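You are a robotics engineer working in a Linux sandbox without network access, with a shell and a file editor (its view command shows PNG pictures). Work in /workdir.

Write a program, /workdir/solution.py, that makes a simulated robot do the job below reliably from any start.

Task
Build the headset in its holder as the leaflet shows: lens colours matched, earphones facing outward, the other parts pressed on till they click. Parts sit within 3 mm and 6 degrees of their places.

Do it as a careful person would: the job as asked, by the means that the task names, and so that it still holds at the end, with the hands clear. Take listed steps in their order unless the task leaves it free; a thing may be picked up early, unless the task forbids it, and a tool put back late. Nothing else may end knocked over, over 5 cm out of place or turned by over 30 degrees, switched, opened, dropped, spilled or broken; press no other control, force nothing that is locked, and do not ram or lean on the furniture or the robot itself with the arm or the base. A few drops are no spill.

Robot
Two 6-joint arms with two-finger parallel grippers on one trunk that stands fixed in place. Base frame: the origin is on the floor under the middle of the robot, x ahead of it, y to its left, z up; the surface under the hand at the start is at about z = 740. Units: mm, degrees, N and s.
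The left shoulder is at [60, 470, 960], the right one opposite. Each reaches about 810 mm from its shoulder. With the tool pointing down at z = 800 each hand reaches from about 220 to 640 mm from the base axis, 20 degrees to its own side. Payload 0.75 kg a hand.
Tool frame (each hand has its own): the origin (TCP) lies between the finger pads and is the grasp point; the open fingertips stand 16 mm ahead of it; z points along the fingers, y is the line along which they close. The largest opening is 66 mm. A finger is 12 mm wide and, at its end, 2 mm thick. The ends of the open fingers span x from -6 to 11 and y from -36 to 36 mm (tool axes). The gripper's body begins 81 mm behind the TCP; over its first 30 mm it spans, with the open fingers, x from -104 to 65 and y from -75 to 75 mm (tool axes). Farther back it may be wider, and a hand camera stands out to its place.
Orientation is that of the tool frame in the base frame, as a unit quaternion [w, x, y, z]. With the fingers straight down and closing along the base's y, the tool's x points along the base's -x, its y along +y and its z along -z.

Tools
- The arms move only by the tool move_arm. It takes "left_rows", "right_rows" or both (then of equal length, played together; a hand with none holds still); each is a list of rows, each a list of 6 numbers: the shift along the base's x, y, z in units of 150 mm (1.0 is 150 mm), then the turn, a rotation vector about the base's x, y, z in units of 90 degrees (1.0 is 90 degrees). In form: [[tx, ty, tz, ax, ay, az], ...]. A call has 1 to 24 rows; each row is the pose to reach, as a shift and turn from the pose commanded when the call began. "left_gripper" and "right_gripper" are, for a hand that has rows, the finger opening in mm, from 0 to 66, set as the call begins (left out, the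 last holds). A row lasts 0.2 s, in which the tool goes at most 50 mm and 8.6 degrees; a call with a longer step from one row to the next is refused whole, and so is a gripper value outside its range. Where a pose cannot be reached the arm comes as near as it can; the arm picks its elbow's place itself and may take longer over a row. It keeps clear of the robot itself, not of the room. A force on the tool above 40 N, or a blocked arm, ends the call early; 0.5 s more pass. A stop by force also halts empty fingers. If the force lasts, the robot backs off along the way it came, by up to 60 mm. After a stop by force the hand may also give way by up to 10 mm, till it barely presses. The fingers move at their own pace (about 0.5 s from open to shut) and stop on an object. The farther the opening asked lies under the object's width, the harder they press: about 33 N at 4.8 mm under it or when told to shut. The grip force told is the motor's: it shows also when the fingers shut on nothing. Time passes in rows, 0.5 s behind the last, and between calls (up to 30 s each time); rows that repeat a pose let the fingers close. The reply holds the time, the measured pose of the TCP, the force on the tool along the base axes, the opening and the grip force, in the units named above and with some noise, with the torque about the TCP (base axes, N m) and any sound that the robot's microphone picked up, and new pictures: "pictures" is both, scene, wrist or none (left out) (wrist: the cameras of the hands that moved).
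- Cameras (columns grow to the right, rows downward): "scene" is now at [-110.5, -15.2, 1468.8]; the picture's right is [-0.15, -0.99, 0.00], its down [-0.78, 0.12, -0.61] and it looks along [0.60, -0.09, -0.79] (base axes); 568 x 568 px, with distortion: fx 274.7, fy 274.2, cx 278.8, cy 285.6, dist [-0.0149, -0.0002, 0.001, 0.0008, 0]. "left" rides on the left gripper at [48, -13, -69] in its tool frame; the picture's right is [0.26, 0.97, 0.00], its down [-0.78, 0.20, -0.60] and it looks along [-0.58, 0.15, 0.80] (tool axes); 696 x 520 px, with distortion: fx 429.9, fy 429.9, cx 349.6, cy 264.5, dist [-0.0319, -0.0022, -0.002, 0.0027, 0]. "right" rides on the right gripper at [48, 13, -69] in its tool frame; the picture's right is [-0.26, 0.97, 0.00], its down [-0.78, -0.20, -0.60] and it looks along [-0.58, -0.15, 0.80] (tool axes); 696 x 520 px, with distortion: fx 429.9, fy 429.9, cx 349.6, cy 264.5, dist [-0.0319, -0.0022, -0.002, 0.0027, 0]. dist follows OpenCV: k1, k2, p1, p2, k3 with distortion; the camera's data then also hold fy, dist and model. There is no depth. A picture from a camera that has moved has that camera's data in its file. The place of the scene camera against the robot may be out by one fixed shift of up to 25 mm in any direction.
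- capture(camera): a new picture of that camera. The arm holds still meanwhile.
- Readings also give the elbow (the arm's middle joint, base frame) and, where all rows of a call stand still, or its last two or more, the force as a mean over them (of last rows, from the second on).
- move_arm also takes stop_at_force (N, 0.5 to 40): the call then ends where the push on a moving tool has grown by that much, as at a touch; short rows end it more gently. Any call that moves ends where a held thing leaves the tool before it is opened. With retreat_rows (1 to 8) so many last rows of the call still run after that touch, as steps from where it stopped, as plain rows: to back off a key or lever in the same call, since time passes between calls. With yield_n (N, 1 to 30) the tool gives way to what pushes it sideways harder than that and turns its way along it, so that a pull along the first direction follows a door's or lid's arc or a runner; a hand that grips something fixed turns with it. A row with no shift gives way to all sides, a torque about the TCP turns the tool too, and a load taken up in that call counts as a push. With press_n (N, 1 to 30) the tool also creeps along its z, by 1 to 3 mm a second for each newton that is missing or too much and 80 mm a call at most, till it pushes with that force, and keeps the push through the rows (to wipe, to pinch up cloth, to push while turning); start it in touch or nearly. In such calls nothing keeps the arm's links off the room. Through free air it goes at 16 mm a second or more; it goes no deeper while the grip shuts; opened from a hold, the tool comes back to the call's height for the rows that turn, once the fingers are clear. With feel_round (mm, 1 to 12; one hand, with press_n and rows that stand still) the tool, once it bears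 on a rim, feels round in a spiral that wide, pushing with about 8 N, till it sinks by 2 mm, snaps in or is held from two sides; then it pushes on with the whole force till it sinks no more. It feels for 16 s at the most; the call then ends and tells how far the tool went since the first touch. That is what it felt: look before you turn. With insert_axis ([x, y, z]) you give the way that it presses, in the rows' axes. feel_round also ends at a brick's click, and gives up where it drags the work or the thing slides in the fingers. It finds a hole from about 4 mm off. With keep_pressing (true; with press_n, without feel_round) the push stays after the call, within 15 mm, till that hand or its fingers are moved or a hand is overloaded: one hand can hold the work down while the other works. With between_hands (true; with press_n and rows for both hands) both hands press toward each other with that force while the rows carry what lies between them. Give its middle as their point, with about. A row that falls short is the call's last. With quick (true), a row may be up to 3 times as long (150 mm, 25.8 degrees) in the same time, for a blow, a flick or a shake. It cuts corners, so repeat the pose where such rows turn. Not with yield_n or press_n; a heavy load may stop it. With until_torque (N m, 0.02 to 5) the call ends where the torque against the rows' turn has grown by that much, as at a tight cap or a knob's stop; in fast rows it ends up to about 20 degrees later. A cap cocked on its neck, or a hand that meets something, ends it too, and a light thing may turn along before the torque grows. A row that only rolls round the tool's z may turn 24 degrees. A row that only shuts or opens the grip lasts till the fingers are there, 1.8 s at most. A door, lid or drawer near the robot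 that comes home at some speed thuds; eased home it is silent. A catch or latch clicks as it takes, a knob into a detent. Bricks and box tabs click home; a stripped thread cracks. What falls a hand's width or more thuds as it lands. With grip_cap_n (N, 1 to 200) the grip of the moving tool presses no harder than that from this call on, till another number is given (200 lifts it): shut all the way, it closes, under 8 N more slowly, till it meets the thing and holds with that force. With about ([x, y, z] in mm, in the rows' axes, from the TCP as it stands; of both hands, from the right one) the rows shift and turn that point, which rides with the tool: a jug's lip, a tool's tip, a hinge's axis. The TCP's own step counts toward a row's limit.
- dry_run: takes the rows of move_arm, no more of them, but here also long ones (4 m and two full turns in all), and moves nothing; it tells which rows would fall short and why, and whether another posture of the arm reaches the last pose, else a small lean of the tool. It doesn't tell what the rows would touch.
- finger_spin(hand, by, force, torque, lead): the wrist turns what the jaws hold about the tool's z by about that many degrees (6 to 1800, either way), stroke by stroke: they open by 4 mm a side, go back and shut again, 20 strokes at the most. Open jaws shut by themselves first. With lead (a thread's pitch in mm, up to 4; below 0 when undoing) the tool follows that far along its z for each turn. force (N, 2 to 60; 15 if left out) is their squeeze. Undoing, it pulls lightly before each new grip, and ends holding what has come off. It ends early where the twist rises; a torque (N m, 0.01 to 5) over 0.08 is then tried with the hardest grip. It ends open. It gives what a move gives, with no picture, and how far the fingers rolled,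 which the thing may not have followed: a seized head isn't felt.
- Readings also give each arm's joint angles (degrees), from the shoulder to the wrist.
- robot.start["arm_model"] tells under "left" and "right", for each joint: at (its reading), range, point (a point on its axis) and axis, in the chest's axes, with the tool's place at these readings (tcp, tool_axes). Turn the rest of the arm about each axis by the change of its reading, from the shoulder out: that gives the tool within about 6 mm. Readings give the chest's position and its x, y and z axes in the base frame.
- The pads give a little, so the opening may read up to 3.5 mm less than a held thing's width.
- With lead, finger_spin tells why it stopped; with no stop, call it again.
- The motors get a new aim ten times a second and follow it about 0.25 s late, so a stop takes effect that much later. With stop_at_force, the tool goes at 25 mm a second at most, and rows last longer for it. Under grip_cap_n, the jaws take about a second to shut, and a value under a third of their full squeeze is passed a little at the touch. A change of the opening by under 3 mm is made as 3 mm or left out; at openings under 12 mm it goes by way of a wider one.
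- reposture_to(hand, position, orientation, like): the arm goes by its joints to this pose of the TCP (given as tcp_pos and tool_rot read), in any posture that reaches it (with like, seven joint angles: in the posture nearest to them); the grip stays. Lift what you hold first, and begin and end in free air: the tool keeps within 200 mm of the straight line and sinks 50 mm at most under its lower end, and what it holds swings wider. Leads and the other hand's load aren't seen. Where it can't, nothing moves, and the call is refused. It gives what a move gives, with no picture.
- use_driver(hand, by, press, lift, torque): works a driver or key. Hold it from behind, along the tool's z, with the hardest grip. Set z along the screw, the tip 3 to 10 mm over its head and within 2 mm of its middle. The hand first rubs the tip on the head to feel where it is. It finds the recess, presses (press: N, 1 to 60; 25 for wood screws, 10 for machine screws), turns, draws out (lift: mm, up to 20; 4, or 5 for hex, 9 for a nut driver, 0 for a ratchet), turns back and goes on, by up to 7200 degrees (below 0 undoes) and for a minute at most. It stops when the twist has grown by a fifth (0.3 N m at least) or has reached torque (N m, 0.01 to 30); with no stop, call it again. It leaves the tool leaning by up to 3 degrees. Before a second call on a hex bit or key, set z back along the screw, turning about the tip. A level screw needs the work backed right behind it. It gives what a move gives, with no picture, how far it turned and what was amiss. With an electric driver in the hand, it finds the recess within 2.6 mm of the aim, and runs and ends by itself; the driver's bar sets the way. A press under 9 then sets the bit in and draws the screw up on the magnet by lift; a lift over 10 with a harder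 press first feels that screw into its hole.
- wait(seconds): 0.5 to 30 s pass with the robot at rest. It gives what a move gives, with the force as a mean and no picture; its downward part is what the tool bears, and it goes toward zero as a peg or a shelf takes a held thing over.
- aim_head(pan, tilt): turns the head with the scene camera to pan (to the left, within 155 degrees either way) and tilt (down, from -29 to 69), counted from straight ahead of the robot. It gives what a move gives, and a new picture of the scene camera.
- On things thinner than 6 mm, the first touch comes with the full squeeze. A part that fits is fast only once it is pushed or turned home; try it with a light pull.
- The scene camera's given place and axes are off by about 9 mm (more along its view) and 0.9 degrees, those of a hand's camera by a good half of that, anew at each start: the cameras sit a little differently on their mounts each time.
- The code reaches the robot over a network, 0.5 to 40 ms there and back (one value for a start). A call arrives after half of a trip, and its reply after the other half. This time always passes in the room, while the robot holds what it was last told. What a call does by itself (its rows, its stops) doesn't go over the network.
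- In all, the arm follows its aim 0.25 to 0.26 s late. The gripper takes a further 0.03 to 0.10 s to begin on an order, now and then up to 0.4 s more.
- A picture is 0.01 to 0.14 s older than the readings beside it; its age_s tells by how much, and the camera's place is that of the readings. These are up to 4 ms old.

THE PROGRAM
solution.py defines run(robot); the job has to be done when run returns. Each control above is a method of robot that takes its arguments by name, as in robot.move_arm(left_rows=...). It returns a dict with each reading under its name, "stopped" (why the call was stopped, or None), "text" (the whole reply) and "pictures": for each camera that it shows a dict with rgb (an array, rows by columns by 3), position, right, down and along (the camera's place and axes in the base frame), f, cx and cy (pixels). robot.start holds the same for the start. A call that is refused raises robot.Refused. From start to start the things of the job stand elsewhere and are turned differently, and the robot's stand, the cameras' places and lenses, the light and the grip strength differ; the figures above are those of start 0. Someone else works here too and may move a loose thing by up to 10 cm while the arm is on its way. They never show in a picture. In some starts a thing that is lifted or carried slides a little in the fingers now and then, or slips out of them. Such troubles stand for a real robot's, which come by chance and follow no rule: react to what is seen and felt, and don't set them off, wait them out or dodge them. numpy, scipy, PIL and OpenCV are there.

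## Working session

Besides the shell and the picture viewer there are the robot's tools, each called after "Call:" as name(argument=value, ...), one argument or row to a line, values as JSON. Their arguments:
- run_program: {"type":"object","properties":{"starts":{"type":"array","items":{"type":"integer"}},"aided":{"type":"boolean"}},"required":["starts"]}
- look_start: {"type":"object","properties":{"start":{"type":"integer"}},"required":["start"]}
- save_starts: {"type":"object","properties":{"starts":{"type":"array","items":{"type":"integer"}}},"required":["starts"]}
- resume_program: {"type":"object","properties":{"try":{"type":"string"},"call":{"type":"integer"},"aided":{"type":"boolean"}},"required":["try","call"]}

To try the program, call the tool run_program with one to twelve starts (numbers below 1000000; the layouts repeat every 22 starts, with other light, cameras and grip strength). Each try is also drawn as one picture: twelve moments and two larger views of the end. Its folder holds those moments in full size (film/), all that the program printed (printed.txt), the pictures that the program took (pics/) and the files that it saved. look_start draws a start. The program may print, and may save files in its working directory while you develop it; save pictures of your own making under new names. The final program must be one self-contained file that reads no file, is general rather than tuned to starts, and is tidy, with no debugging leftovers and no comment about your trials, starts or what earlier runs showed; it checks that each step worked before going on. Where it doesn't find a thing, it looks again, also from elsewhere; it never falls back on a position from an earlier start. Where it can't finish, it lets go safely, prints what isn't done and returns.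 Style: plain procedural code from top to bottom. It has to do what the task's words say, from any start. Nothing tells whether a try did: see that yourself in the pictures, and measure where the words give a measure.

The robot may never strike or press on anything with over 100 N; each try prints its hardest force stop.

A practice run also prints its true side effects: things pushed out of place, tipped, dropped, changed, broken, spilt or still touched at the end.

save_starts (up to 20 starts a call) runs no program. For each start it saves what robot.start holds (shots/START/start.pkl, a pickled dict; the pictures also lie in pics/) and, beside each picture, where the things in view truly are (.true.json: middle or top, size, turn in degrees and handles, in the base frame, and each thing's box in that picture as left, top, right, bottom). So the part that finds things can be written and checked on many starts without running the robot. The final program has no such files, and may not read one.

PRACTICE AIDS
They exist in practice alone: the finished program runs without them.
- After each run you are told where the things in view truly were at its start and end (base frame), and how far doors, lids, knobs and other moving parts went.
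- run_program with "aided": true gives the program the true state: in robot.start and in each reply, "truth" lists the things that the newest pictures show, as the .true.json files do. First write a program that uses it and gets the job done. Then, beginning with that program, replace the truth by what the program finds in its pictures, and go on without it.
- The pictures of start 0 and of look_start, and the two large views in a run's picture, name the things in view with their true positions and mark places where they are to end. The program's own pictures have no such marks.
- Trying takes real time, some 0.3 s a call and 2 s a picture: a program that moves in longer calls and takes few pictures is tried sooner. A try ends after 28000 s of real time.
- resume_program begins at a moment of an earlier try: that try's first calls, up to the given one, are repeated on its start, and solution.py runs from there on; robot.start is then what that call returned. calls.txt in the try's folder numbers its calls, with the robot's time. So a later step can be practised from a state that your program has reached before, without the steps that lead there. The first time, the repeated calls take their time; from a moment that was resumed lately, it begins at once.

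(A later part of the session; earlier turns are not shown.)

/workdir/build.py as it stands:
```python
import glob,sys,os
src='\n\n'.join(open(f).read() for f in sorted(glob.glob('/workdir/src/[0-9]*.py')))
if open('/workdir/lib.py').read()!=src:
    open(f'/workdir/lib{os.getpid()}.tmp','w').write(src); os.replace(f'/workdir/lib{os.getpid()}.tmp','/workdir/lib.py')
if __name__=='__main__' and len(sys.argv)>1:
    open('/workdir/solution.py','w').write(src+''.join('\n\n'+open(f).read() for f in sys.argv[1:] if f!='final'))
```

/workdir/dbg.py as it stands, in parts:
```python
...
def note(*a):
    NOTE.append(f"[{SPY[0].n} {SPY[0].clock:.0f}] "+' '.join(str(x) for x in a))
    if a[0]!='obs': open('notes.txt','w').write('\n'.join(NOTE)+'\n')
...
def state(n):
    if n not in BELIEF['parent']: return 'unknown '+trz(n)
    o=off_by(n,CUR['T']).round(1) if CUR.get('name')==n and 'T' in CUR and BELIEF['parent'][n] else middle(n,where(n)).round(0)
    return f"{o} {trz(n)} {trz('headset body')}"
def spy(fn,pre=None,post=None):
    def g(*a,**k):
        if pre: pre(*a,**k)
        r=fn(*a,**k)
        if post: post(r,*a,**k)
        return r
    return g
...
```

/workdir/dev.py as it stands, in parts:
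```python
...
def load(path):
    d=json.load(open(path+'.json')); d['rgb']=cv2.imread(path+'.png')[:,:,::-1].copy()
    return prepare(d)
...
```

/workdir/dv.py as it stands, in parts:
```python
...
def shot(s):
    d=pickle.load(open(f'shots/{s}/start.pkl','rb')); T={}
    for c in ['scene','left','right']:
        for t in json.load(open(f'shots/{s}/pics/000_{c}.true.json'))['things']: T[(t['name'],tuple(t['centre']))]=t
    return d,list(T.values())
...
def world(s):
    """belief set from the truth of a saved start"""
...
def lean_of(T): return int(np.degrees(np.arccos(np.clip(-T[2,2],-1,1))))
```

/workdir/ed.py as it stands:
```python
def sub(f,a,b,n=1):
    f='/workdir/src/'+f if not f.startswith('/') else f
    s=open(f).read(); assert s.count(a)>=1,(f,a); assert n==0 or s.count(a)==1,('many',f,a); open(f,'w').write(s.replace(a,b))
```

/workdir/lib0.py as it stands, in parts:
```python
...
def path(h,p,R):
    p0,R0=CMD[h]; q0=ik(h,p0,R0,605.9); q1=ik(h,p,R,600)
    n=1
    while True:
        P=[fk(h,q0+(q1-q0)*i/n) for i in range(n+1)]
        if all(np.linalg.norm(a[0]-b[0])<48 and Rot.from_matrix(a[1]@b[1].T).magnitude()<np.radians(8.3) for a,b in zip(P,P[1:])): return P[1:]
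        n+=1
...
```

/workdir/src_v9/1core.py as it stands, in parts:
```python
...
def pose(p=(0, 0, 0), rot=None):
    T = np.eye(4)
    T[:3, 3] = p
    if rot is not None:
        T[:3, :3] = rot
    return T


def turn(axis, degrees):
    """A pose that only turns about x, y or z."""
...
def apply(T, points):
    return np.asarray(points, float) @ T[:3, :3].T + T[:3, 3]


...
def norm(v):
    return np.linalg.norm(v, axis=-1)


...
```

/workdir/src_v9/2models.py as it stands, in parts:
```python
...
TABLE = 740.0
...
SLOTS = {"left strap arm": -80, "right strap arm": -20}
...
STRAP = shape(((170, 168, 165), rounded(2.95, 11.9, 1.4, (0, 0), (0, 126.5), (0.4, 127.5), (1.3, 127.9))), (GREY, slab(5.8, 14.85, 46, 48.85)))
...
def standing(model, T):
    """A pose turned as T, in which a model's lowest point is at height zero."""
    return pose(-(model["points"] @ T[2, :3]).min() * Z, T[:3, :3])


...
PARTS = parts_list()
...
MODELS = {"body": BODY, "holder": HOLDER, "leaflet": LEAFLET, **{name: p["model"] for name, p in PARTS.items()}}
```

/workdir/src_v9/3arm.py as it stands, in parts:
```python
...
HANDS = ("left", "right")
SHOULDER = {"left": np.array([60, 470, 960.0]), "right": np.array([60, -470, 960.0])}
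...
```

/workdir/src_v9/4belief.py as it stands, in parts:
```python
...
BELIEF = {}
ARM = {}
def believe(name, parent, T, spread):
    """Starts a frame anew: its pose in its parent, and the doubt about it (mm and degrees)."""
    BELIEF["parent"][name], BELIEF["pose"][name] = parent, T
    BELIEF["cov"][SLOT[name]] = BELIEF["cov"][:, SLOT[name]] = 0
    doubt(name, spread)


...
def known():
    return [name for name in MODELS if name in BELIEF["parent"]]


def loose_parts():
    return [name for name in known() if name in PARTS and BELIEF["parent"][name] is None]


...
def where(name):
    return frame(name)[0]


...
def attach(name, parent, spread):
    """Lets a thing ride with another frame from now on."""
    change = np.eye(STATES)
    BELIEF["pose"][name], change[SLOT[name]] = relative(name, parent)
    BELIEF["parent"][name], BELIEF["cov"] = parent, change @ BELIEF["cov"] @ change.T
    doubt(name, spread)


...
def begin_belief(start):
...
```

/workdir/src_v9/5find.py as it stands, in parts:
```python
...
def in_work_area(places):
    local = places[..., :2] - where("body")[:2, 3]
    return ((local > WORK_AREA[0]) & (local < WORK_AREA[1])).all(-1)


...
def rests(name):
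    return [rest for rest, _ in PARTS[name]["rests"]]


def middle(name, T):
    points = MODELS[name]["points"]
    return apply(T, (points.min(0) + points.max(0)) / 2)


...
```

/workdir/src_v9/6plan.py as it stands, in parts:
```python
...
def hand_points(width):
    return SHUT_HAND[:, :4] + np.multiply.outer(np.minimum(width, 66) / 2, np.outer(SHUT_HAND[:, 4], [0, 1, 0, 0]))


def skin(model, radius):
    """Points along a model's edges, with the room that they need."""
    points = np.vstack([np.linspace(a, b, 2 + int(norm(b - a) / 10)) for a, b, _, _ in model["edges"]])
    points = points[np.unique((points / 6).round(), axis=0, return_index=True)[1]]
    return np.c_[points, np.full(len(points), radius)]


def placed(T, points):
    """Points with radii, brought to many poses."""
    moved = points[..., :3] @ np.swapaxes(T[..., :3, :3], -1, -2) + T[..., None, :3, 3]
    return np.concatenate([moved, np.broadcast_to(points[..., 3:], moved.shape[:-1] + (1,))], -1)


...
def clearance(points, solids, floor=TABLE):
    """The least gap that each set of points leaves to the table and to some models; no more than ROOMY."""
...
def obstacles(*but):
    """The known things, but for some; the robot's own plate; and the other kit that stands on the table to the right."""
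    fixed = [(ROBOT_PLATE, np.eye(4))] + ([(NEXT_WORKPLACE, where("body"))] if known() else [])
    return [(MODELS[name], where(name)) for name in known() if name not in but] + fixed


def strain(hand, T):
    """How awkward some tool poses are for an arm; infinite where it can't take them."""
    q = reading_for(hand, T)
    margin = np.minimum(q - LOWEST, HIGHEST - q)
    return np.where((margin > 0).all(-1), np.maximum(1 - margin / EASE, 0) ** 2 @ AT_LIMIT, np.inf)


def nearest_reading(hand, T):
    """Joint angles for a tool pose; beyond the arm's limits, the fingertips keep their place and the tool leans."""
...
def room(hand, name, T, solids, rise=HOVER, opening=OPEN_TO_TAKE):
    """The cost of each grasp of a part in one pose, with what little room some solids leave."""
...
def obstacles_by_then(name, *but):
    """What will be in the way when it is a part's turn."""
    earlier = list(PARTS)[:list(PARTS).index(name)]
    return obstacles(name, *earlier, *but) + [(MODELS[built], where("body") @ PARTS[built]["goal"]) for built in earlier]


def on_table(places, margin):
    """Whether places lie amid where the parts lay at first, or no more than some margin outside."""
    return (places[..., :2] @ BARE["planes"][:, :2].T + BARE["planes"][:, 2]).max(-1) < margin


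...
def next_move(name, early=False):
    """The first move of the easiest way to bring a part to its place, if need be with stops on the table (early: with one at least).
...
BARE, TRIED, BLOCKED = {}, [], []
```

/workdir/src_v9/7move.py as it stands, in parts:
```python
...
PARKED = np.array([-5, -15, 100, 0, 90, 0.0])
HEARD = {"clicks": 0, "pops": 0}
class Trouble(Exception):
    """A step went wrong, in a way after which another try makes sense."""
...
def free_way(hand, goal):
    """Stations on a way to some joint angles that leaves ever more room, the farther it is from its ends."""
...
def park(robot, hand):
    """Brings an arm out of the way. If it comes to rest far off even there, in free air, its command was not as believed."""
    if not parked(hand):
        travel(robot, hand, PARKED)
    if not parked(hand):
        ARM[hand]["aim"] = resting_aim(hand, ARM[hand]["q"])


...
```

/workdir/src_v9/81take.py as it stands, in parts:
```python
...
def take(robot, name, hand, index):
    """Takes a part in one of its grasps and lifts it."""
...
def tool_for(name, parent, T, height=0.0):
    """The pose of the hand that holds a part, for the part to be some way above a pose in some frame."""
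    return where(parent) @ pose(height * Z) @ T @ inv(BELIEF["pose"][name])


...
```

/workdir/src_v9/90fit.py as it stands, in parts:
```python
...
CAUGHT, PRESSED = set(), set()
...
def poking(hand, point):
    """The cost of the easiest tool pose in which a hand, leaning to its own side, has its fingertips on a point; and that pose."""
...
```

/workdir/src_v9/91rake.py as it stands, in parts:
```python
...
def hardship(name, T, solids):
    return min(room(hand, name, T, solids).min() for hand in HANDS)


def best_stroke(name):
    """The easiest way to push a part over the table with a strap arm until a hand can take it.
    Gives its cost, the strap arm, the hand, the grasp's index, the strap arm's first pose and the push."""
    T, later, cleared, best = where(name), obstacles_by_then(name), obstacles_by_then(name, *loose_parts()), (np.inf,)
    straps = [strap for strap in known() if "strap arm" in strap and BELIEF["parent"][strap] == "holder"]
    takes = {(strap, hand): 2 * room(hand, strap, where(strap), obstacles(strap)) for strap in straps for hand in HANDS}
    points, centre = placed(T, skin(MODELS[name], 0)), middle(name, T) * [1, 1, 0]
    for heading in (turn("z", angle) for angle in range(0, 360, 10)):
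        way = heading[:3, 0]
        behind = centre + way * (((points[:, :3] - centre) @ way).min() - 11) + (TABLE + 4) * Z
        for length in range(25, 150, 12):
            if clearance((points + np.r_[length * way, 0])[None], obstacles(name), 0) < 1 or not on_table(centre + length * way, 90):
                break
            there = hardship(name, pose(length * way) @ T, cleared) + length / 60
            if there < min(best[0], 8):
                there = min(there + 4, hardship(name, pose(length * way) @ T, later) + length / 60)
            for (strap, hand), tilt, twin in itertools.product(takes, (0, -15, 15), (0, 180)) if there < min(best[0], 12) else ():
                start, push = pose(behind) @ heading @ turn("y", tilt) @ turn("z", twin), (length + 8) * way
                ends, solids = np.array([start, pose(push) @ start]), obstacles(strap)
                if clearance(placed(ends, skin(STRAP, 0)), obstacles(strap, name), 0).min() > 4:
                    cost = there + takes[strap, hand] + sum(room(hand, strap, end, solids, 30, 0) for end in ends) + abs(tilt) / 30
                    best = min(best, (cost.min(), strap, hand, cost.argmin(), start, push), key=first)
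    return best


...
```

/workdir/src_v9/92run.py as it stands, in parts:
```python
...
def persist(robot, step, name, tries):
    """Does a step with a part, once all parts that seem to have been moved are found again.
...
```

View /workdir/v/m.png

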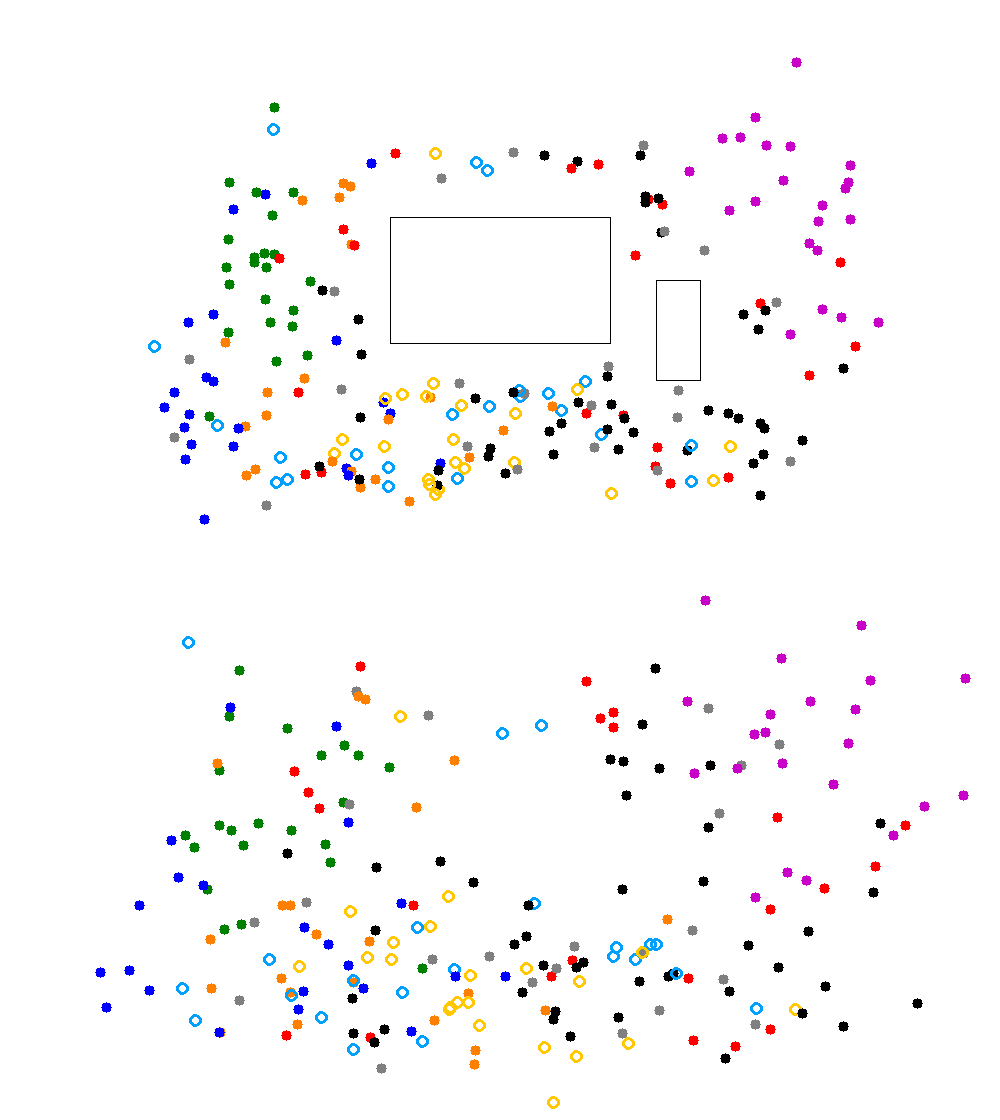

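```bash
cd /workdir; cat > t_syn.py <<'E'
from dv import *
import sys,collections,os
def real():
    if os.path.exists('real.pkl'): return pickle.load(open('real.pkl','rb'))
    R=collections.defaultdict(list)
    for s in range(22):
        world(s); b=where('body')[:3,3]; R['body'].append(b[:2])
        for n in loose_parts(): R[n].append(middle(n,where(n))[:2]-b[:2])
    pickle.dump(dict(R),open('real.pkl','wb')); return dict(R)
R=real(); D0=shot(0)[0]
def synth(seed):
    g=np.random.default_rng(seed); begin_belief(D0); lib.ROOMY=30
    for x in (TRIED,BLOCKED,CAUGHT,PRESSED): x.clear()
    HEARD.update(clicks=0,pops=0)
    for h in HANDS: ARM[h]['q']=PARKED.copy()
    b=R['body'][g.integers(22)]
    believe('body',None,pose([*b,740]),[0]*6); believe('holder','body',np.eye(4),[0]*6)
    for n,x in SLOTS.items(): believe(n,'holder',pose([x,-178,4]),[0]*6)
    believe('leaflet',None,pose([b[0]+g.uniform(180,230),b[1]+g.uniform(-130,70),740])@turn('z',g.uniform(-15,15)),[0]*6)
    for n in ['head band','face cushion']+[n for n in PARTS if n not in SLOTS and n not in('head band','face cushion')]:
        for _ in range(999):
            m=n if n in('head band','face cushion') or 'barrel' in n or g.random()<.5 else g.choice(['nose guard','blue lens ring','orange lens ring','left earphone','right earphone','strap dial'])
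            p=R[m][g.integers(len(R[m]))]+g.normal(0,18,2); T=turn('z',g.uniform(0,360))@rests(n)[0]
            T=pose(np.r_[b+p-middle(n,T)[:2],740])@T; P=placed(T,skin(MODELS[n],0))[None]
            if clearance(P,obstacles(),0)>8 and clearance(P,obstacles('holder','body'),0)>22 and (b+p)[0]>235 and in_work_area(middle(n,T)): break
        believe(n,None,T,[0]*6)
    lib.ROOMY=12.0
    BARE['planes']=ConvexHull([where(n)[:2,3] for n in known() if n!='leaflet']).equations
EV=[]; WANT={}
class Rb:
    class Refused(Exception): pass
def _play(robot,hand,commands,width=None,**o):
    if width is not None: ARM[hand]['width']=width if width or not WANT.get(hand) else WANT.pop(hand)
def _travel(robot,hand,goal,width=None):
    if width is not None and abs(width-ARM[hand]['width'])>2:
        gaps=clearance(placed(where(hand),hand_points(np.linspace(ARM[hand]["width"],width,6))),obstacles())
        if gaps.min()<min(gaps[0]-1,4): lib.park(robot,hand)
        ARM[hand]['width']=width
    free_way(hand,goal); ARM[hand]['q']=np.array(goal,float)
def _glide(robot,hand,T,*a,**k): ARM[hand]['q']=nearest_reading(hand,T)
def _take(robot,name,hand,i):
    WANT[hand]=PARTS[name]['widths'][i]-1.5; take(robot,name,hand,i)
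def _bear(robot,hand,tools,forces,point): _glide(robot,hand,tools[-1])
def _insert(robot,name,hand,T):
    _travel(robot,hand,nearest_reading(hand,tool_for(name,'body',T,PARTS[name]['depth']+25)))
    if not np.isfinite(strain(hand,tool_for(name,'body',T,PARTS[name]['depth']))): raise lib.Trouble(f'{name} out of reach in insert')
    _glide(robot,hand,tool_for(name,'body',T))
def _home(robot,name):
    if name=='face cushion':
        for hand,p in zip(HANDS,sorted(apply(where(name),PARTS[name]['press']),key=lambda p:-p[1])):
            if not np.isfinite(poking(hand,p)[0]): EV.append('nopoke '+hand)
    HEARD['clicks']+=1
def _next(name,early=False):
    r=next_move(name,early)
    if r[0]>11 or early: EV.append(f"{'early ' if early else ''}{name}{(middle(name,where(name))-where('body')[:3,3])[:2].round().astype(int)} {r[0]:.0f}")
    return r
def _stroke(name):
    r=best_stroke(name); EV.append(f"RAKE {name}{(middle(name,where(name))-where('body')[:3,3])[:2].round().astype(int)} {r[0]:.0f}"); return r
class Tr(Exception):
    def __init__(s,m): super().__init__(m); EV.append('TROUBLE '+m)
def _find(robot,name):
    if BELIEF['parent'].get(name) in HANDS: attach(name,None,[0]*6)
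lib.__dict__.update(play=_play,travel=_travel,glide=_glide,take=_take,bear=_bear,insert=_insert,press_home=_home,next_move=_next,best_stroke=_stroke,Trouble=Tr,find_again=_find,
    look=lambda r,h:(None,collections.defaultdict(lambda:1.0,dict.fromkeys(MODELS,1.0))),check_grip=lambda *a:1.0,lies_turned_round=lambda *a:False,
    lay=lambda n,c,T:believe(n,None,T,[0]*6))
def sim():
    for n in loose_parts(): persist(Rb,keep_within_reach,n,3)
    for n in PARTS:
        if persist(Rb,build_in,n,2): return 'FAIL '+n
    return 'ok'
if __name__=='__main__':
    for seed in map(int,sys.argv[1:]):
        synth(seed); EV.clear(); t=time.time(); r=sim()
        print(seed,r,where('body')[:2,3].astype(int),f'{time.time()-t:.0f}s','|'.join(EV),flush=True)
E
export OMP_NUM_THREADS=1; timeout 500 python3 t_syn.py 0 1 2 3 2>&1 | tail -20
```

```text
0 ok [497  85] 12s early right earphone[ 126 -128] 9
1 ok [ 497 -115] 14s early left earphone[132 -86] 5
2 ok [497  85] 9s 
3 ok [497 -65] 43s early right earphone[135  26] inf|RAKE right earphone[135  26] 8
```

```bash
cd /workdir; export OMP_NUM_THREADS=1; (timeout 570 python3 t_syn.py $(seq 4 2 200) > v/syn_a.txt 2>&1 &); timeout 570 python3 t_syn.py $(seq 5 2 200) > v/syn_b.txt 2>&1; cat v/syn_a.txt v/syn_b.txt | wc -l; cat v/syn_a.txt v/syn_b.txt | grep -E "FAIL|TROUBLE|nopoke|Error" | cut -c1-330
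```

```text
33
19 FAIL left earphone [547  35] 53s early left earphone[117 -58] inf|RAKE left earphone[117 -58] inf|TROUBLE no hand can get at the left earphone|early left earphone[117 -58] inf|RAKE left earphone[117 -58] inf|TROUBLE no hand can get at the left earphone|early left earphone[117 -58] inf|RAKE left earphone[117 -58] inf|TROUBLE n
21 FAIL left earphone [547  35] 100s RAKE nose guard[  21 -136] 5|early left earphone[146 -75] inf|RAKE left earphone[146 -75] inf|TROUBLE no hand can get at the left earphone|early left earphone[146 -75] inf|RAKE left earphone[146 -75] inf|TROUBLE no hand can get at the left earphone|early left earphone[146 -75] inf|RAKE left e
29 FAIL left earphone [547 -15] 46s early left earphone[146 -23] inf|RAKE left earphone[146 -23] inf|TROUBLE no hand can get at the left earphone|early left earphone[146 -23] inf|RAKE left earphone[146 -23] inf|TROUBLE no hand can get at the left earphone|early left earphone[146 -23] inf|RAKE left earphone[146 -23] inf|TROUBLE n
```

```bash
cd /workdir; export OMP_NUM_THREADS=1; python3 - <<'E'
import pickle,numpy as np
np.set_printoptions(precision=0,suppress=True,linewidth=200)
from dv import *
out=[]
for s in range(22):
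    world(s); b=where('body')[:2,3]
    P={n:middle(n,where(n))[:2] for n in loose_parts()}
    d={n:min(norm(p-SHOULDER[h][:2]) for h in HANDS) for n,p in P.items()}; n=max(d,key=d.get)
    A=np.array(list(P.values()))
    out.append((round(d[n]),s,b.round(),n,(P[n]-b).round(),'min x',A[:,0].min().round(),'mean',A.mean(0).round(),'box mid',((A.min(0)+A.max(0))/2).round(), 'min r',norm(A).min().round()))
for o in sorted(out,key=lambda o:-o[0]): print(*o)
E
cat v/syn_a.txt v/syn_b.txt | sort -n | grep -v FAIL | cut -c1-200
```

```text
730 4 [597.  35.] head band [ 143. -240.] min x 396.0 mean [520.   5.] box mid [568.  44.] min r 412.0
720 19 [497. -15.] blue lens ring [110.  13.] min x 298.0 mean [461.   4.] box mid [456. -18.] min r 324.0
712 15 [547. -15.] strap dial [112. -71.] min x 364.0 mean [475. -44.] box mid [512. -30.] min r 367.0
701 3 [497. -65.] blue lens ring [118.  24.] min x 309.0 mean [486. -96.] box mid [470. -73.] min r 322.0
697 12 [547.  35.] strap dial [127. 105.] min x 360.0 mean [495.  76.] box mid [517. -10.] min r 387.0
691 18 [497.  85.] nose guard [128. -13.] min x 297.0 mean [426.  84.] box mid [461.  62.] min r 323.0
688 14 [547. -15.] right earphone [ 125. -140.] min x 352.0 mean [494.  24.] box mid [512. -58.] min r 366.0
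675 9 [497.  35.] orange lens ring [127.  65.] min x 282.0 mean [419.  45.] box mid [453.  16.] min r 327.0
673 1 [547.  85.] nose guard [102.  59.] min x 342.0 mean [468. 109.] box mid [520.  68.] min r 373.0
671 6 [547.  35.] strap dial [  81. -148.] min x 352.0 mean [456.  92.] box mid [490.  40.] min r 387.0
671 10 [ 497. -115.] orange lens barrel [ 83. 161.] min x 272.0 mean [441. -66.] box mid [ 466. -102.] min r 297.0
671 20 [547. -15.] orange lens barrel [ 94. 150.] min x 308.0 mean [450.  54.] box mid [495. -22.] min r 337.0
664 17 [497. -65.] head band [ 218. -296.] min x 303.0 mean [417. -29.] box mid [509. -58.] min r 330.0
645 7 [497.  35.] face cushion [173. 226.] min x 299.0 mean [435.  79.] box mid [484.  34.] min r 309.0
644 8 [497.  35.] head band [ 142. -222.] min x 284.0 mean [419.  10.] box mid [462.  22.] min r 294.0
633 16 [497.  35.] blue lens barrel [117. 129.] min x 308.0 mean [433.  33.] box mid [461. -13.] min r 316.0
626 11 [ 547. -115.] face cushion [ 26. 226.] min x 348.0 mean [ 472. -113.] box mid [ 505. -134.] min r 362.0
620 2 [ 497. -115.] face cushion [ 98. 271.] min x 290.0 mean [ 395. -156.] box mid [ 442. -134.] min r 291.0
600 13 [497. -65.] face cushion [ 88. 244.] min x 294.0 mean [430. -62.] box mid [446. -69.] min r 325.0
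599 0 [ 447. -115.] left earphone [125. -44.] min x 238.0 mean [ 415. -110.] box mid [ 405. -116.] min r 244.0
587 21 [497. -65.] head band [ 109. -189.] min x 276.0 mean [392.  -9.] box mid [441. -72.] min r 277.0
577 5 [497.  35.] head band [  70. -229.] min x 291.0 mean [372.  19.] box mid [429.  88.] min r 326.0
4 ok [547 -15] 24s RAKE orange lens ring[121 -13] 23|orange lens ring[ 140 -120] inf|early head band[ 105 -266] 11|left strap arm[ -80 -178] 11
5 ok [547 -15] 10s left strap arm[ -80 -178] 11
6 ok [497  35] 8s 
7 ok [547 -15] 21s RAKE nose guard[130 -30] 16|nose guard[ 130 -175] 16|left strap arm[ -80 -178] 11
8 ok [547 -15] 20s nose guard[-229  219] 12|left strap arm[ -80 -178] 12
9 ok [497  35] 68s early strap dial[120 -66] inf|RAKE strap dial[120 -66] 7
10 ok [497 -65] 51s RAKE nose guard[136 -31] 5
11 ok [ 497 -115] 100s early strap dial[122 119] inf|RAKE strap dial[122 119] 9
12 ok [497 -65] 71s RAKE blue lens ring[124 -16] 6
13 ok [497 -15] 32s nose guard[  43 -191] 13
14 ok [497 -65] 27s RAKE nose guard[119  -7] 7|early right earphone[ 137 -150] 4
15 ok [547 -15] 18s nose guard[-176 -226] 11|left strap arm[ -80 -178] 11
16 ok [ 547 -115] 12s early left earphone[121 -97] 9|nose guard[-128  199] 11
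17 ok [497  35] 9s 
18 ok [497 -15] 22s early head band[ 111 -336] 5|nose guard[  25 -135] 16
20 ok [497 -15] 20s early right earphone[121 -82] inf|RAKE right earphone[121 -82] 6|early strap dial[ 114 -141] 6
22 ok [497  35] 34s 
23 ok [ 447 -115] 10s 
24 ok [497  35] 46s RAKE blue lens ring[104  34] 9
25 ok [ 547 -115] 61s early strap dial[113 -64] inf|RAKE strap dial[113 -64] 5
26 ok [497  85] 11s 
27 ok [ 447 -115] 11s early left earphone[139 -16] 4|early right earphone[ 136 -132] 3
28 ok [547 -15] 35s RAKE nose guard[ 91 -40] 8|nose guard[ 110 -148] 14|left strap arm[ -80 -178] 12
30 ok [ 497 -115] 9s 
31 ok [547  35] 6s early strap dial[ 105 -153] 10
32 ok [497 -15] 55s early left earphone[135  31] inf|RAKE left earphone[135  31] 12|nose guard[ -24 -273] 12
33 ok [497 -15] 9s 
34 ok [547  85] 89s RAKE nose guard[ 138 -129] 21|RAKE orange lens ring[  43 -152] 6|early strap dial[108 -49] inf|RAKE strap dial[108 -49] 15|nose guard[ 155 -224] inf|early head band[ 110 -352] 8|no
35 ok [ 497 -115] 12s 
36 ok [497  35] 13s early left earphone[ 102 -156] 4|nose guard[  20 -226] 11
```

```bash
cd /workdir; export OMP_NUM_THREADS=1; cat > t_syn2.py <<'E'
from t_syn import *
for a in sys.argv[1:]:
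    seed,name=a.split(':'); synth(int(seed)); name=name.replace('_',' ')
    T=where(name); print(seed,name,middle(name,T).round(),'yaw',np.degrees(np.arctan2(T[1,0],T[0,0])).round())
    later,cleared=obstacles_by_then(name),obstacles_by_then(name,*loose_parts()); points,centre=placed(T,skin(MODELS[name],0)),middle(name,T)*[1,1,0]
    for ang in range(0,360,20):
        way=turn('z',ang)[:3,0]; o=[]
        for length in range(25,230,24):
            if clearance((points+np.r_[length*way,0])[None],obstacles(name),0)<1: o.append('B'); break
            if not on_table(centre+length*way,90): o.append('T'); break
            o.append(f'{hardship(name,pose(length*way)@T,cleared):.0f}/{hardship(name,pose(length*way)@T,later):.0f}')
        if any(x[0].isdigit() for x in o): print('  ',ang,*o)
E
python3 t_syn2.py 19:left_earphone 21:left_earphone 29:left_earphone
```

```text
19 left earphone [664. -23. 758.] yaw 16.0
   100 inf/inf inf/inf inf/inf inf/inf inf/inf 5/5 inf/inf 1/1 1/1
   260 inf/inf inf/inf inf/inf inf/inf 1/1 1/1 1/1 1/1 0/0
   280 inf/inf inf/inf inf/inf 2/2 2/2 2/2 2/2 T
21 left earphone [693. -40. 758.] yaw -29.0
   100 inf/inf inf/inf inf/inf inf/inf inf/inf inf/inf inf/inf inf/inf 3/3
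   220 inf/inf 3/3 1/1 1/1 1/1 0/0 B
   240 inf/inf inf/inf 2/2 1/1 1/1 0/0 0/0 0/0 0/0
   260 inf/inf inf/inf inf/inf 2/2 2/2 1/2 1/2 1/2 B
29 left earphone [693. -38. 758.] yaw -164.0
   260 inf/inf inf/inf inf/inf inf/inf inf/inf 1/1 1/1 1/1 1/1
   280 inf/inf inf/inf inf/inf inf/inf 3/3 2/2 B
```

```bash
cd /workdir; export OMP_NUM_THREADS=1; cat > e13.py <<'E'
from ed import sub
sub('91rake.py','''def best_stroke(name):''','''def sticks_for(height):
    """Poses of a strap arm that pushes along x at something so high: upright, or leant for more reach; each with its cost."""
    sticks = []
    for sideways, forward, twin in itertools.product((0, -30, 30), (0, -15, 15), (0, 180)):
        stick = standing(STRAP, turn("y", forward) @ turn("x", sideways) @ turn("z", twin))
        points = placed(stick, skin(STRAP, 0))
        pushing = points[points[:, 2] < height, 1]
        sticks.append((abs(forward) / 30 + abs(sideways) / 10, pose(-(pushing.min() + pushing.max()) / 2 * Y) @ stick))
    return sticks


def best_stroke(name):''')
sub('91rake.py','''    for heading in (turn''','''    sticks = sticks_for(points[:, 2].max() - TABLE - 4)
    for heading in (turn''')
sub('91rake.py','''            for (strap, hand), tilt, twin in itertools.product(takes, (0, -15, 15), (0, 180)) if there < min(best[0], 12) else ():
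                start, push = pose(behind) @ heading @ turn("y", tilt) @ turn("z", twin), (length + 8) * way
                ends, solids = np.array([start, pose(push) @ start]), obstacles(strap)
                if clearance(placed(ends, skin(STRAP, 0)), obstacles(strap, name), 0).min() > 4:
                    cost = there + takes[strap, hand] + sum(room(hand, strap, end, solids, 30, 0) for end in ends) + abs(tilt) / 30
''','''            for (strap, hand), (leaning, stick) in itertools.product(takes, sticks) if there < 12 else ():
                start, push = pose(behind) @ heading @ stick, (length + 8) * way
                ends, cost = np.array([start, pose(push) @ start]), there + leaning + takes[strap, hand]
                if cost.min() < best[0] and clearance(placed(ends, skin(STRAP, 0)), obstacles(strap, name), 0).min() > 4:
                    for end in ends:
                        cost += room(hand, strap, end, obstacles(strap), 30, 0) if cost.min() < best[0] else 0
''')
sub('/workdir/t_syn.py',"and in_work_area(middle(n,T))","and in_work_area(middle(n,T)) and min(norm(b+p-SHOULDER[h][:2]) for h in HANDS)<float(os.environ.get('FAR',999))")
sub('/workdir/t_syn.py',"""{r[0]:.0f}"); return r
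class""","""{r[0]:.0f}"+(f' lean {lean_of(-r[4])}' if len(r)>1 else '')); return r
class""")
E
python3 e13.py; sed -n 1,50p src/91rake.py; (timeout 550 python3 t_syn.py 19 29 4 7 3 9 > v/syn_a.txt 2>&1 &); timeout 550 python3 t_syn.py 21 34 32 10 11 12 > v/syn_b.txt 2>&1; cat v/syn_[ab].txt | cut -c1-300
```

```text
# ---------------------------------------------------------------- parts that no hand can get at


def hardship(name, T, solids):
    return min(room(hand, name, T, solids).min() for hand in HANDS)


def sticks_for(height):
    """Poses of a strap arm that pushes along x at something so high: upright, or leant for more reach; each with its cost."""
    sticks = []
    for sideways, forward, twin in itertools.product((0, -30, 30), (0, -15, 15), (0, 180)):
        stick = standing(STRAP, turn("y", forward) @ turn("x", sideways) @ turn("z", twin))
        points = placed(stick, skin(STRAP, 0))
        pushing = points[points[:, 2] < height, 1]
        sticks.append((abs(forward) / 30 + abs(sideways) / 10, pose(-(pushing.min() + pushing.max()) / 2 * Y) @ stick))
    return sticks


def best_stroke(name):
    """The easiest way to push a part over the table with a strap arm until a hand can take it.
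    Gives its cost, the strap arm, the hand, the grasp's index, the strap arm's first pose and the push."""
    T, later, cleared, best = where(name), obstacles_by_then(name), obstacles_by_then(name, *loose_parts()), (np.inf,)
    straps = [strap for strap in known() if "strap arm" in strap and BELIEF["parent"][strap] == "holder"]
    takes = {(strap, hand): 2 * room(hand, strap, where(strap), obstacles(strap)) for strap in straps for hand in HANDS}
    points, centre = placed(T, skin(MODELS[name], 0)), middle(name, T) * [1, 1, 0]
    sticks = sticks_for(points[:, 2].max() - TABLE - 4)
    for heading in (turn("z", angle) for angle in range(0, 360, 10)):
        way = heading[:3, 0]
        behind = centre + way * (((points[:, :3] - centre) @ way).min() - 11) + (TABLE + 4) * Z
        for length in range(25, 150, 12):
            if clearance((points + np.r_[length * way, 0])[None], obstacles(name), 0) < 1 or not on_table(centre + length * way, 90):
                break
            there = hardship(name, pose(length * way) @ T, cleared) + length / 60
            if there < min(best[0], 8):
                there = min(there + 4, hardship(name, pose(length * way) @ T, later) + length / 60)
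            for (strap, hand), (leaning, stick) in itertools.product(takes, sticks) if there < 12 else ():
                start, push = pose(behind) @ heading @ stick, (length + 8) * way
                ends, cost = np.array([start, pose(push) @ start]), there + leaning + takes[strap, hand]
                if cost.min() < best[0] and clearance(placed(ends, skin(STRAP, 0)), obstacles(strap, name), 0).min() > 4:
                    for end in ends:
                        cost += room(hand, strap, end, obstacles(strap), 30, 0) if cost.min() < best[0] else 0
                    best = min(best, (cost.min(), strap, hand, cost.argmin(), start, push), key=first)
    return best


def rake(robot, name):
    """Pushes a part to where a hand can take it, with a strap arm for a stick."""
    cost, *stroke = best_stroke(name)
    if not np.isfinite(cost):
        raise Trouble(f"no hand can get at the {name}")
19 ok [547  35] 25s early left earphone[117 -58] inf|RAKE left earphone[117 -58] 12 lean 33|nose guard[  55 -176] 15
29 ok [547 -15] 25s early left earphone[146 -23] inf|RAKE left earphone[146 -23] 13 lean 33|nose guard[-149  -76] 12|left strap arm[ -80 -178] 11
4 ok [547 -15] 24s RAKE orange lens ring[121 -13] 17 lean 33|orange lens ring[ 121 -122] inf|early head band[ 105 -266] 11|left strap arm[ -80 -178] 11
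7 ok [547 -15] 22s RAKE nose guard[130 -30] 13 lean 33|nose guard[ 130 -175] 16|left strap arm[ -80 -178] 11
3 ok [497 -65] 47s early right earphone[135  26] inf|RAKE right earphone[135  26] 8 lean 14
9 ok [497  35] 65s early strap dial[120 -66] inf|RAKE strap dial[120 -66] 7 lean 14
21 ok [547  35] 51s RAKE nose guard[  21 -136] 5 lean 14|early left earphone[146 -75] inf|RAKE left earphone[146 -75] 14 lean 33
34 ok [547  85] 77s RAKE nose guard[ 138 -129] 15 lean 33|RAKE orange lens ring[  43 -152] 6 lean 14|early strap dial[108 -49] inf|RAKE strap dial[108 -49] 15 lean 14|nose guard[ 115 -260] 13
32 ok [497 -15] 58s early left earphone[135  31] inf|RAKE left earphone[135  31] 10 lean 33|nose guard[ -24 -273] 12
10 ok [497 -65] 35s RAKE nose guard[136 -31] 5 lean 14
11 ok [ 497 -115] 108s early strap dial[122 119] inf|RAKE strap dial[122 119] 8 lean 29
12 ok [497 -65] 53s RAKE blue lens ring[124 -16] 6 lean 0
```

```bash
cd /workdir; cat > dbg2.py <<'E'
_sticks=sticks_for
def sticks_for(h): return [(c-3,s) for c,s in _sticks(h) if c>=3]
def build_in(robot,name): pass
def look_over(robot): return []
rake=spy(rake,lambda robot,name:note('RAKE',name,state(name)),lambda r,robot,name:note('RAKED',name,state(name)))
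E
python3 build.py dbg.py dbg2.py; python3 -c "import solution"
```

```text
(no output)
```

Call:
run_program(
  starts=[152,155,157,169,172,173],
  aided=true,
)

```text
start 152: the program ran to its end; ended at 223 s after 112 calls; force stops 0; side effects: none; picture: runs/033_start152/film.png
truly, at the start (base frame, mm): earphone middle [410.0, 125.0, 758.0], turned -117.0 degrees; earphone middle [473.0, 124.0, 758.0], turned 22.0 degrees; nose guard middle [358.0, -32.0, 747.0], turned -165.0 degrees; blue lens barrel middle [308.0, 281.0, 753.0], turned 120.0 degrees; orange lens barrel middle [641.0, 135.0, 753.0], turned 105.0 degrees; blue lens ring middle [345.0, 209.0, 745.0], turned 179.0 degrees; orange lens ring middle [333.0, 50.0, 745.0], turned 103.0 degrees; face cushion middle [495.0, 257.0, 759.0], turned 100.0 degrees; strap arm middle [467.0, -193.0, 808.0], turned 0.0 degrees; strap arm middle [527.0, -193.0, 808.0], turned 0.0 degrees; head band middle [682.0, -281.0, 761.0], turned -73.0 degrees; strap dial middle [452.0, -324.0, 747.0], turned 161.0 degrees; headset body middle [547.0, -15.0, 777.0], turned -90.0 degrees
truly, at the end (base frame, mm): earphone middle [410.0, 125.0, 758.0], turned -117.0 degrees; earphone middle [473.0, 124.0, 758.0], turned 22.0 degrees; nose guard middle [358.0, -32.0, 747.0], turned -165.0 degrees; blue lens barrel middle [308.0, 281.0, 753.0], turned 120.0 degrees; orange lens barrel middle [641.0, 135.0, 753.0], turned 105.0 degrees; blue lens ring middle [345.0, 209.0, 745.0], turned 179.0 degrees; orange lens ring middle [333.0, 50.0, 745.0], turned 103.0 degrees; face cushion middle [495.0, 257.0, 759.0], turned 100.0 degrees; strap arm middle [467.0, -193.0, 808.0], turned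 0.0 degrees; strap arm middle [527.0, -192.0, 808.0], turned -1.0 degrees; head band middle [636.0, -297.0, 761.0], turned -56.0 degrees; strap dial middle [452.0, -324.0, 747.0], turned 161.0 degrees; short divider middle [607.0, -580.0, 766.0], turned -90.0 degrees; short divider middle [647.0, -580.0, 766.0], turned -90.0 degrees

start 155: the program ran to its end; ended at 184 s after 92 calls; force stops 0; side effects: none; picture: runs/033_start155/film.png
truly, at the start (base frame, mm): earphone middle [364.0, -168.0, 758.0], turned 169.0 degrees; earphone middle [342.0, 148.0, 758.0], turned 103.0 degrees; nose guard middle [649.0, 144.0, 747.0], turned 149.0 degrees; blue lens barrel middle [368.0, 400.0, 753.0], turned -13.0 degrees; orange lens barrel middle [348.0, 210.0, 753.0], turned 101.0 degrees; blue lens ring middle [698.0, 312.0, 745.0], turned 62.0 degrees; orange lens ring middle [414.0, 70.0, 745.0], turned -116.0 degrees; face cushion middle [505.0, 315.0, 759.0], turned 23.0 degrees; strap arm middle [467.0, -93.0, 808.0], turned 0.0 degrees; strap arm middle [527.0, -93.0, 808.0], turned 0.0 degrees; head band middle [608.0, -265.0, 761.0], turned -107.0 degrees; strap dial middle [380.0, -72.0, 747.0], turned 125.0 degrees; headset body middle [547.0, 85.0, 777.0], turned -90.0 degrees
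truly, at the end (base frame, mm): earphone middle [364.0, -168.0, 758.0], turned 169.0 degrees; earphone middle [342.0, 148.0, 758.0], turned 103.0 degrees; nose guard middle [643.0, 214.0, 747.0], turned -179.0 degrees; blue lens barrel middle [368.0, 400.0, 753.0], turned -13.0 degrees; orange lens barrel middle [348.0, 210.0, 753.0], turned 101.0 degrees; blue lens ring middle [698.0, 312.0, 745.0], turned 62.0 degrees; orange lens ring middle [414.0, 70.0, 745.0], turned -116.0 degrees; face cushion middle [505.0, 315.0, 759.0], turned 23.0 degrees; strap arm middle [460.0, -93.0, 808.0], turned 0.0 degrees; strap arm middle [527.0, -93.0, 808.0], turned 0.0 degrees; head band middle [608.0, -265.0, 761.0], turned -107.0 degrees; strap dial middle [380.0, -72.0, 747.0], turned 125.0 degrees; short divider middle [607.0, -480.0, 766.0], turned -90.0 degrees; short divider middle [647.0, -480.0, 766.0], turned -90.0 degrees

start 157: the program ran to its end; ended at 184 s after 104 calls; force stops 0; side effects: none; picture: runs/033_start157/film.png
truly, at the start (base frame, mm): earphone middle [616.0, -142.0, 758.0], turned -154.0 degrees; earphone middle [323.0, -118.0, 758.0], turned 77.0 degrees; nose guard middle [632.0, -208.0, 747.0], turned -161.0 degrees; blue lens barrel middle [309.0, 89.0, 753.0], turned 43.0 degrees; orange lens barrel middle [533.0, 84.0, 753.0], turned 12.0 degrees; blue lens ring middle [615.0, -41.0, 745.0], turned 24.0 degrees; orange lens ring middle [331.0, -295.0, 745.0], turned 78.0 degrees; face cushion middle [510.0, 209.0, 759.0], turned 160.0 degrees; strap arm middle [417.0, -243.0, 808.0], turned 0.0 degrees; strap arm middle [477.0, -243.0, 808.0], turned 0.0 degrees; head band middle [631.0, -355.0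, 761.0], turned 44.0 degrees; strap dial middle [362.0, -188.0, 747.0], turned 95.0 degrees; headset body middle [497.0, -65.0, 777.0], turned -90.0 degrees
truly, at the end (base frame, mm): earphone middle [346.0, -26.0, 758.0], turned 164.0 degrees; earphone middle [323.0, -118.0, 758.0], turned 77.0 degrees; nose guard middle [632.0, -208.0, 747.0], turned -161.0 degrees; blue lens barrel middle [309.0, 89.0, 753.0], turned 43.0 degrees; orange lens barrel middle [533.0, 84.0, 753.0], turned 12.0 degrees; blue lens ring middle [651.0, -104.0, 745.0], turned 15.0 degrees; orange lens ring middle [331.0, -295.0, 745.0], turned 78.0 degrees; face cushion middle [510.0, 209.0, 759.0], turned 160.0 degrees; strap arm middle [417.0, -243.0, 808.0], turned 0.0 degrees; strap arm middle [473.0, -243.0, 808.0], turned 0.0 degrees; head band middle [631.0, -355.0, 761.0], turned 44.0 degrees; strap dial middle [362.0, -188.0, 747.0], turned 95.0 degrees; short divider middle [557.0, -630.0, 766.0], turned -90.0 degrees; short divider middle [597.0, -630.0, 766.0], turned -90.0 degrees

start 169: the program ran to its end; ended at 187 s after 90 calls; force stops 0; side effects: none; picture: runs/033_start169/film.png
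truly, at the start (base frame, mm): earphone middle [373.0, -278.0, 758.0], turned 0.0 degrees; earphone middle [435.0, -28.0, 758.0], turned -175.0 degrees; nose guard middle [410.0, -192.0, 747.0], turned -66.0 degrees; blue lens barrel middle [364.0, 45.0, 753.0], turned -145.0 degrees; orange lens barrel middle [435.0, 218.0, 753.0], turned 72.0 degrees; blue lens ring middle [393.0, -116.0, 745.0], turned 29.0 degrees; orange lens ring middle [445.0, 51.0, 745.0], turned 130.0 degrees; face cushion middle [612.0, 212.0, 759.0], turned 123.0 degrees; strap arm middle [467.0, -193.0, 808.0], turned 0.0 degrees; strap arm middle [527.0, -193.0, 808.0], turned 0.0 degrees; head band middle [626.0, -270.0, 761.0], turned 78.0 degrees; strap dial middle [659.0, -86.0, 747.0], turned -75.0 degrees; headset body middle [547.0, -15.0, 777.0], turned -90.0 degrees
truly, at the end (base frame, mm): earphone middle [373.0, -278.0, 758.0], turned 0.0 degrees; earphone middle [435.0, -28.0, 758.0], turned -175.0 degrees; nose guard middle [410.0, -192.0, 747.0], turned -66.0 degrees; blue lens barrel middle [364.0, 45.0, 753.0], turned -145.0 degrees; orange lens barrel middle [435.0, 218.0, 753.0], turned 72.0 degrees; blue lens ring middle [393.0, -116.0, 745.0], turned 29.0 degrees; orange lens ring middle [445.0, 51.0, 745.0], turned 130.0 degrees; face cushion middle [612.0, 212.0, 759.0], turned 123.0 degrees; strap arm middle [460.0, -194.0, 808.0], turned 0.0 degrees; strap arm middle [527.0, -193.0, 808.0], turned 0.0 degrees; head band middle [626.0, -270.0, 761.0], turned 78.0 degrees; strap dial middle [658.0, -161.0, 747.0], turned -81.0 degrees; short divider middle [607.0, -580.0, 766.0], turned -90.0 degrees; short divider middle [647.0, -580.0, 766.0], turned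 -90.0 degrees

start 172: the program ran to its end; ended at 184 s after 92 calls; force stops 0; side effects: none; picture: runs/033_start172/film.png
truly, at the start (base frame, mm): earphone middle [348.0, -22.0, 758.0], turned 124.0 degrees; earphone middle [307.0, 147.0, 758.0], turned -99.0 degrees; nose guard middle [625.0, 72.0, 747.0], turned 126.0 degrees; blue lens barrel middle [333.0, 394.0, 753.0], turned -177.0 degrees; orange lens barrel middle [577.0, 283.0, 753.0], turned -22.0 degrees; blue lens ring middle [320.0, 305.0, 745.0], turned -135.0 degrees; orange lens ring middle [297.0, -128.0, 745.0], turned 77.0 degrees; face cushion middle [451.0, 293.0, 759.0], turned 119.0 degrees; strap arm middle [417.0, -93.0, 808.0], turned 0.0 degrees; strap arm middle [477.0, -93.0, 808.0], turned 0.0 degrees; head band middle [572.0, -237.0, 761.0], turned 67.0 degrees; strap dial middle [432.0, -269.0, 747.0], turned -138.0 degrees; headset body middle [497.0, 85.0, 777.0], turned -90.0 degrees
truly, at the end (base frame, mm): earphone middle [348.0, -22.0, 758.0], turned 124.0 degrees; earphone middle [307.0, 147.0, 758.0], turned -99.0 degrees; nose guard middle [626.0, 94.0, 747.0], turned 109.0 degrees; blue lens barrel middle [333.0, 394.0, 753.0], turned -177.0 degrees; orange lens barrel middle [577.0, 283.0, 753.0], turned -22.0 degrees; blue lens ring middle [320.0, 305.0, 745.0], turned -135.0 degrees; orange lens ring middle [297.0, -128.0, 745.0], turned 77.0 degrees; face cushion middle [451.0, 293.0, 759.0], turned 119.0 degrees; strap arm middle [417.0, -93.0, 808.0], turned 0.0 degrees; strap arm middle [477.0, -93.0, 808.0], turned -1.0 degrees; head band middle [572.0, -237.0, 761.0], turned 67.0 degrees; strap dial middle [432.0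, -269.0, 747.0], turned -138.0 degrees; short divider middle [557.0, -480.0, 766.0], turned -90.0 degrees; short divider middle [597.0, -480.0, 766.0], turned -90.0 degrees; long divider middle [637.0, -480.0, 766.0], turned -90.0 degrees

start 173: the program ran to its end; ended at 202 s after 109 calls; force stops 0; side effects: none; picture: runs/033_start173/film.png
truly, at the start (base frame, mm): earphone middle [359.0, -139.0, 758.0], turned -105.0 degrees; earphone middle [298.0, 126.0, 758.0], turned 131.0 degrees; nose guard middle [527.0, -219.0, 747.0], turned -6.0 degrees; blue lens barrel middle [455.0, 297.0, 753.0], turned 30.0 degrees; orange lens barrel middle [362.0, 219.0, 753.0], turned 101.0 degrees; blue lens ring middle [607.0, -2.0, 745.0], turned -111.0 degrees; orange lens ring middle [338.0, 32.0, 745.0], turned -135.0 degrees; face cushion middle [496.0, 175.0, 759.0], turned 3.0 degrees; strap arm middle [417.0, -193.0, 808.0], turned 0.0 degrees; strap arm middle [477.0, -193.0, 808.0], turned 0.0 degrees; head band middle [556.0, -333.0, 761.0], turned 176.0 degrees; strap dial middle [613.0, -113.0, 747.0], turned -103.0 degrees; headset body middle [497.0, -15.0, 777.0], turned -90.0 degrees
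truly, at the end (base frame, mm): earphone middle [359.0, -139.0, 758.0], turned -105.0 degrees; earphone middle [298.0, 126.0, 758.0], turned 131.0 degrees; nose guard middle [527.0, -219.0, 747.0], turned -6.0 degrees; blue lens barrel middle [455.0, 297.0, 753.0], turned 30.0 degrees; orange lens barrel middle [362.0, 219.0, 753.0], turned 101.0 degrees; blue lens ring middle [635.0, -85.0, 745.0], turned -106.0 degrees; orange lens ring middle [338.0, 32.0, 745.0], turned -135.0 degrees; face cushion middle [496.0, 175.0, 759.0], turned 3.0 degrees; strap arm middle [417.0, -193.0, 808.0], turned 0.0 degrees; strap arm middle [477.0, -193.0, 808.0], turned 0.0 degrees; head band middle [556.0, -333.0, 761.0], turned 176.0 degrees; strap dial middle [380.0, -65.0, 747.0], turned 164.0 degrees; short divider middle [557.0, -580.0, 766.0], turned -90.0 degrees; short divider middle [597.0, -580.0, 766.0], turned -90.0 degrees; long divider middle [637.0, -580.0, 766.0], turned -90.0 degrees
```

```bash
cd /workdir; for s in 152 155 157 169 172 173; do grep -E "STROKE|RAKE|TROUBLE|catch" runs/033_start$s/notes.txt | sed -E 's/np.float64//g; s/ +/ /g' | cut -c1-170;  grep -A4 STROKE runs/033_start$s/notes.txt | grep -o "array(\[[^[]*\]))$"; done
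```

```text
[66 124] RAKE head band [ 692. -276. 760.] <682,-281,761 y-73 t83 f732> <547,-15,777 y-90 t0 f748>
[66 124] STROKE head band ((7.5271816929259465), 'right strap arm', 'right', np.int64(375)) (array([-101.32, -58.5 , 0. ]),)
[92 192] catch [1. 1.]
[111 219] RAKED head band [ 645. -292. 760.] <636,-297,761 y-56 t83 f732> 
[50 85] RAKE nose guard [654. 139. 747.] <649,144,747 y149 t90 f740> 
[50 85] STROKE nose guard ((11.505830030382732), 'left strap arm', 'left', np.int64(195)) (array([ 0., 81., 0.]),)
[72 152] catch [-1. 1.]
[91 178] RAKED nose guard [648. 210. 746.] <643,214,747 y-179 t90 f740> <547,85,777 y-90 t0 f748>
[43 76] RAKE blue lens ring [621. -44. 745.] <615,-41,745 y24 t0 f740> 
[43 76] STROKE blue lens ring ((5.715588805353193), 'right strap arm', 'right', np.int64(11)) (array([ 40.5 , -70.15, 0. ]),)
[65 130] catch [1. 1.]
[84 154] RAKED blue lens ring [ 658. -107. 745.] <651,-104,745 y15 t0 f740> <497,-65,777 y-90 t0 f748>
[43 83] RAKE strap dial [661. -85. 747.] <659,-86,747 y-75 t0 f740> <547,-15,777 y-90 t0 f748>
[43 83] STROKE strap dial ((5.29022785433193), 'left strap arm', 'right', np.int64(204)) (array([ -0., -81., 0.]),)
[65 149] catch [1. 1.]
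[88 180] RAKED strap dial [ 660. -160. 747.] <658,-161,747 y-81 t0 f740> <547,-15,777 y-90 t0 f748>
[45 79] RAKE nose guard [626. 66. 747.] <625,72,747 y126 t90 f740> <497,85,777 y-90 t0 f748>
[45 79] STROKE nose guard ((10.216900181968482), 'right strap arm', 'right', np.int64(207)) (array([-5.73, 32.5 , 0. ]),)
[70 148] catch [1. 1.]
[90 177] RAKED nose guard [626. 88. 747.] <626,94,747 y109 t90 f740> <497,85,777 y-90 t0 f748>
[45 88] RAKE blue lens ring [604. 0. 745.] <607,-2,745 y-111 t0 f740> <497,-15,777 y-90 t0 f748>
[45 88] STROKE blue lens ring ((7.598612640376328), 'right strap arm', 'right', np.int64(275)) (array([ 46.5 , -80.54, 0. ]),)
[72 146] catch [1. 1.]
[91 174] RAKED blue lens ring [636. -79. 745.] <635,-86,745 y-106 t0 f740> <497,-15,777 y-90 t0 f748>
```

```bash
cd /workdir; export OMP_NUM_THREADS=1 FAR=745; rm -rf src_v10; cp -r src src_v10; python3 build.py dbg.py; (python3 t_syn.py $(seq 100 2 300) > v/syn_a.txt 2>&1 &); python3 t_syn.py $(seq 101 2 300) > v/syn_b.txt 2>&1; echo done
```

```text
Still running in the background as job /tmp/bash_jobs.1000/7fcddf9a43c4 (pid 12383).
```

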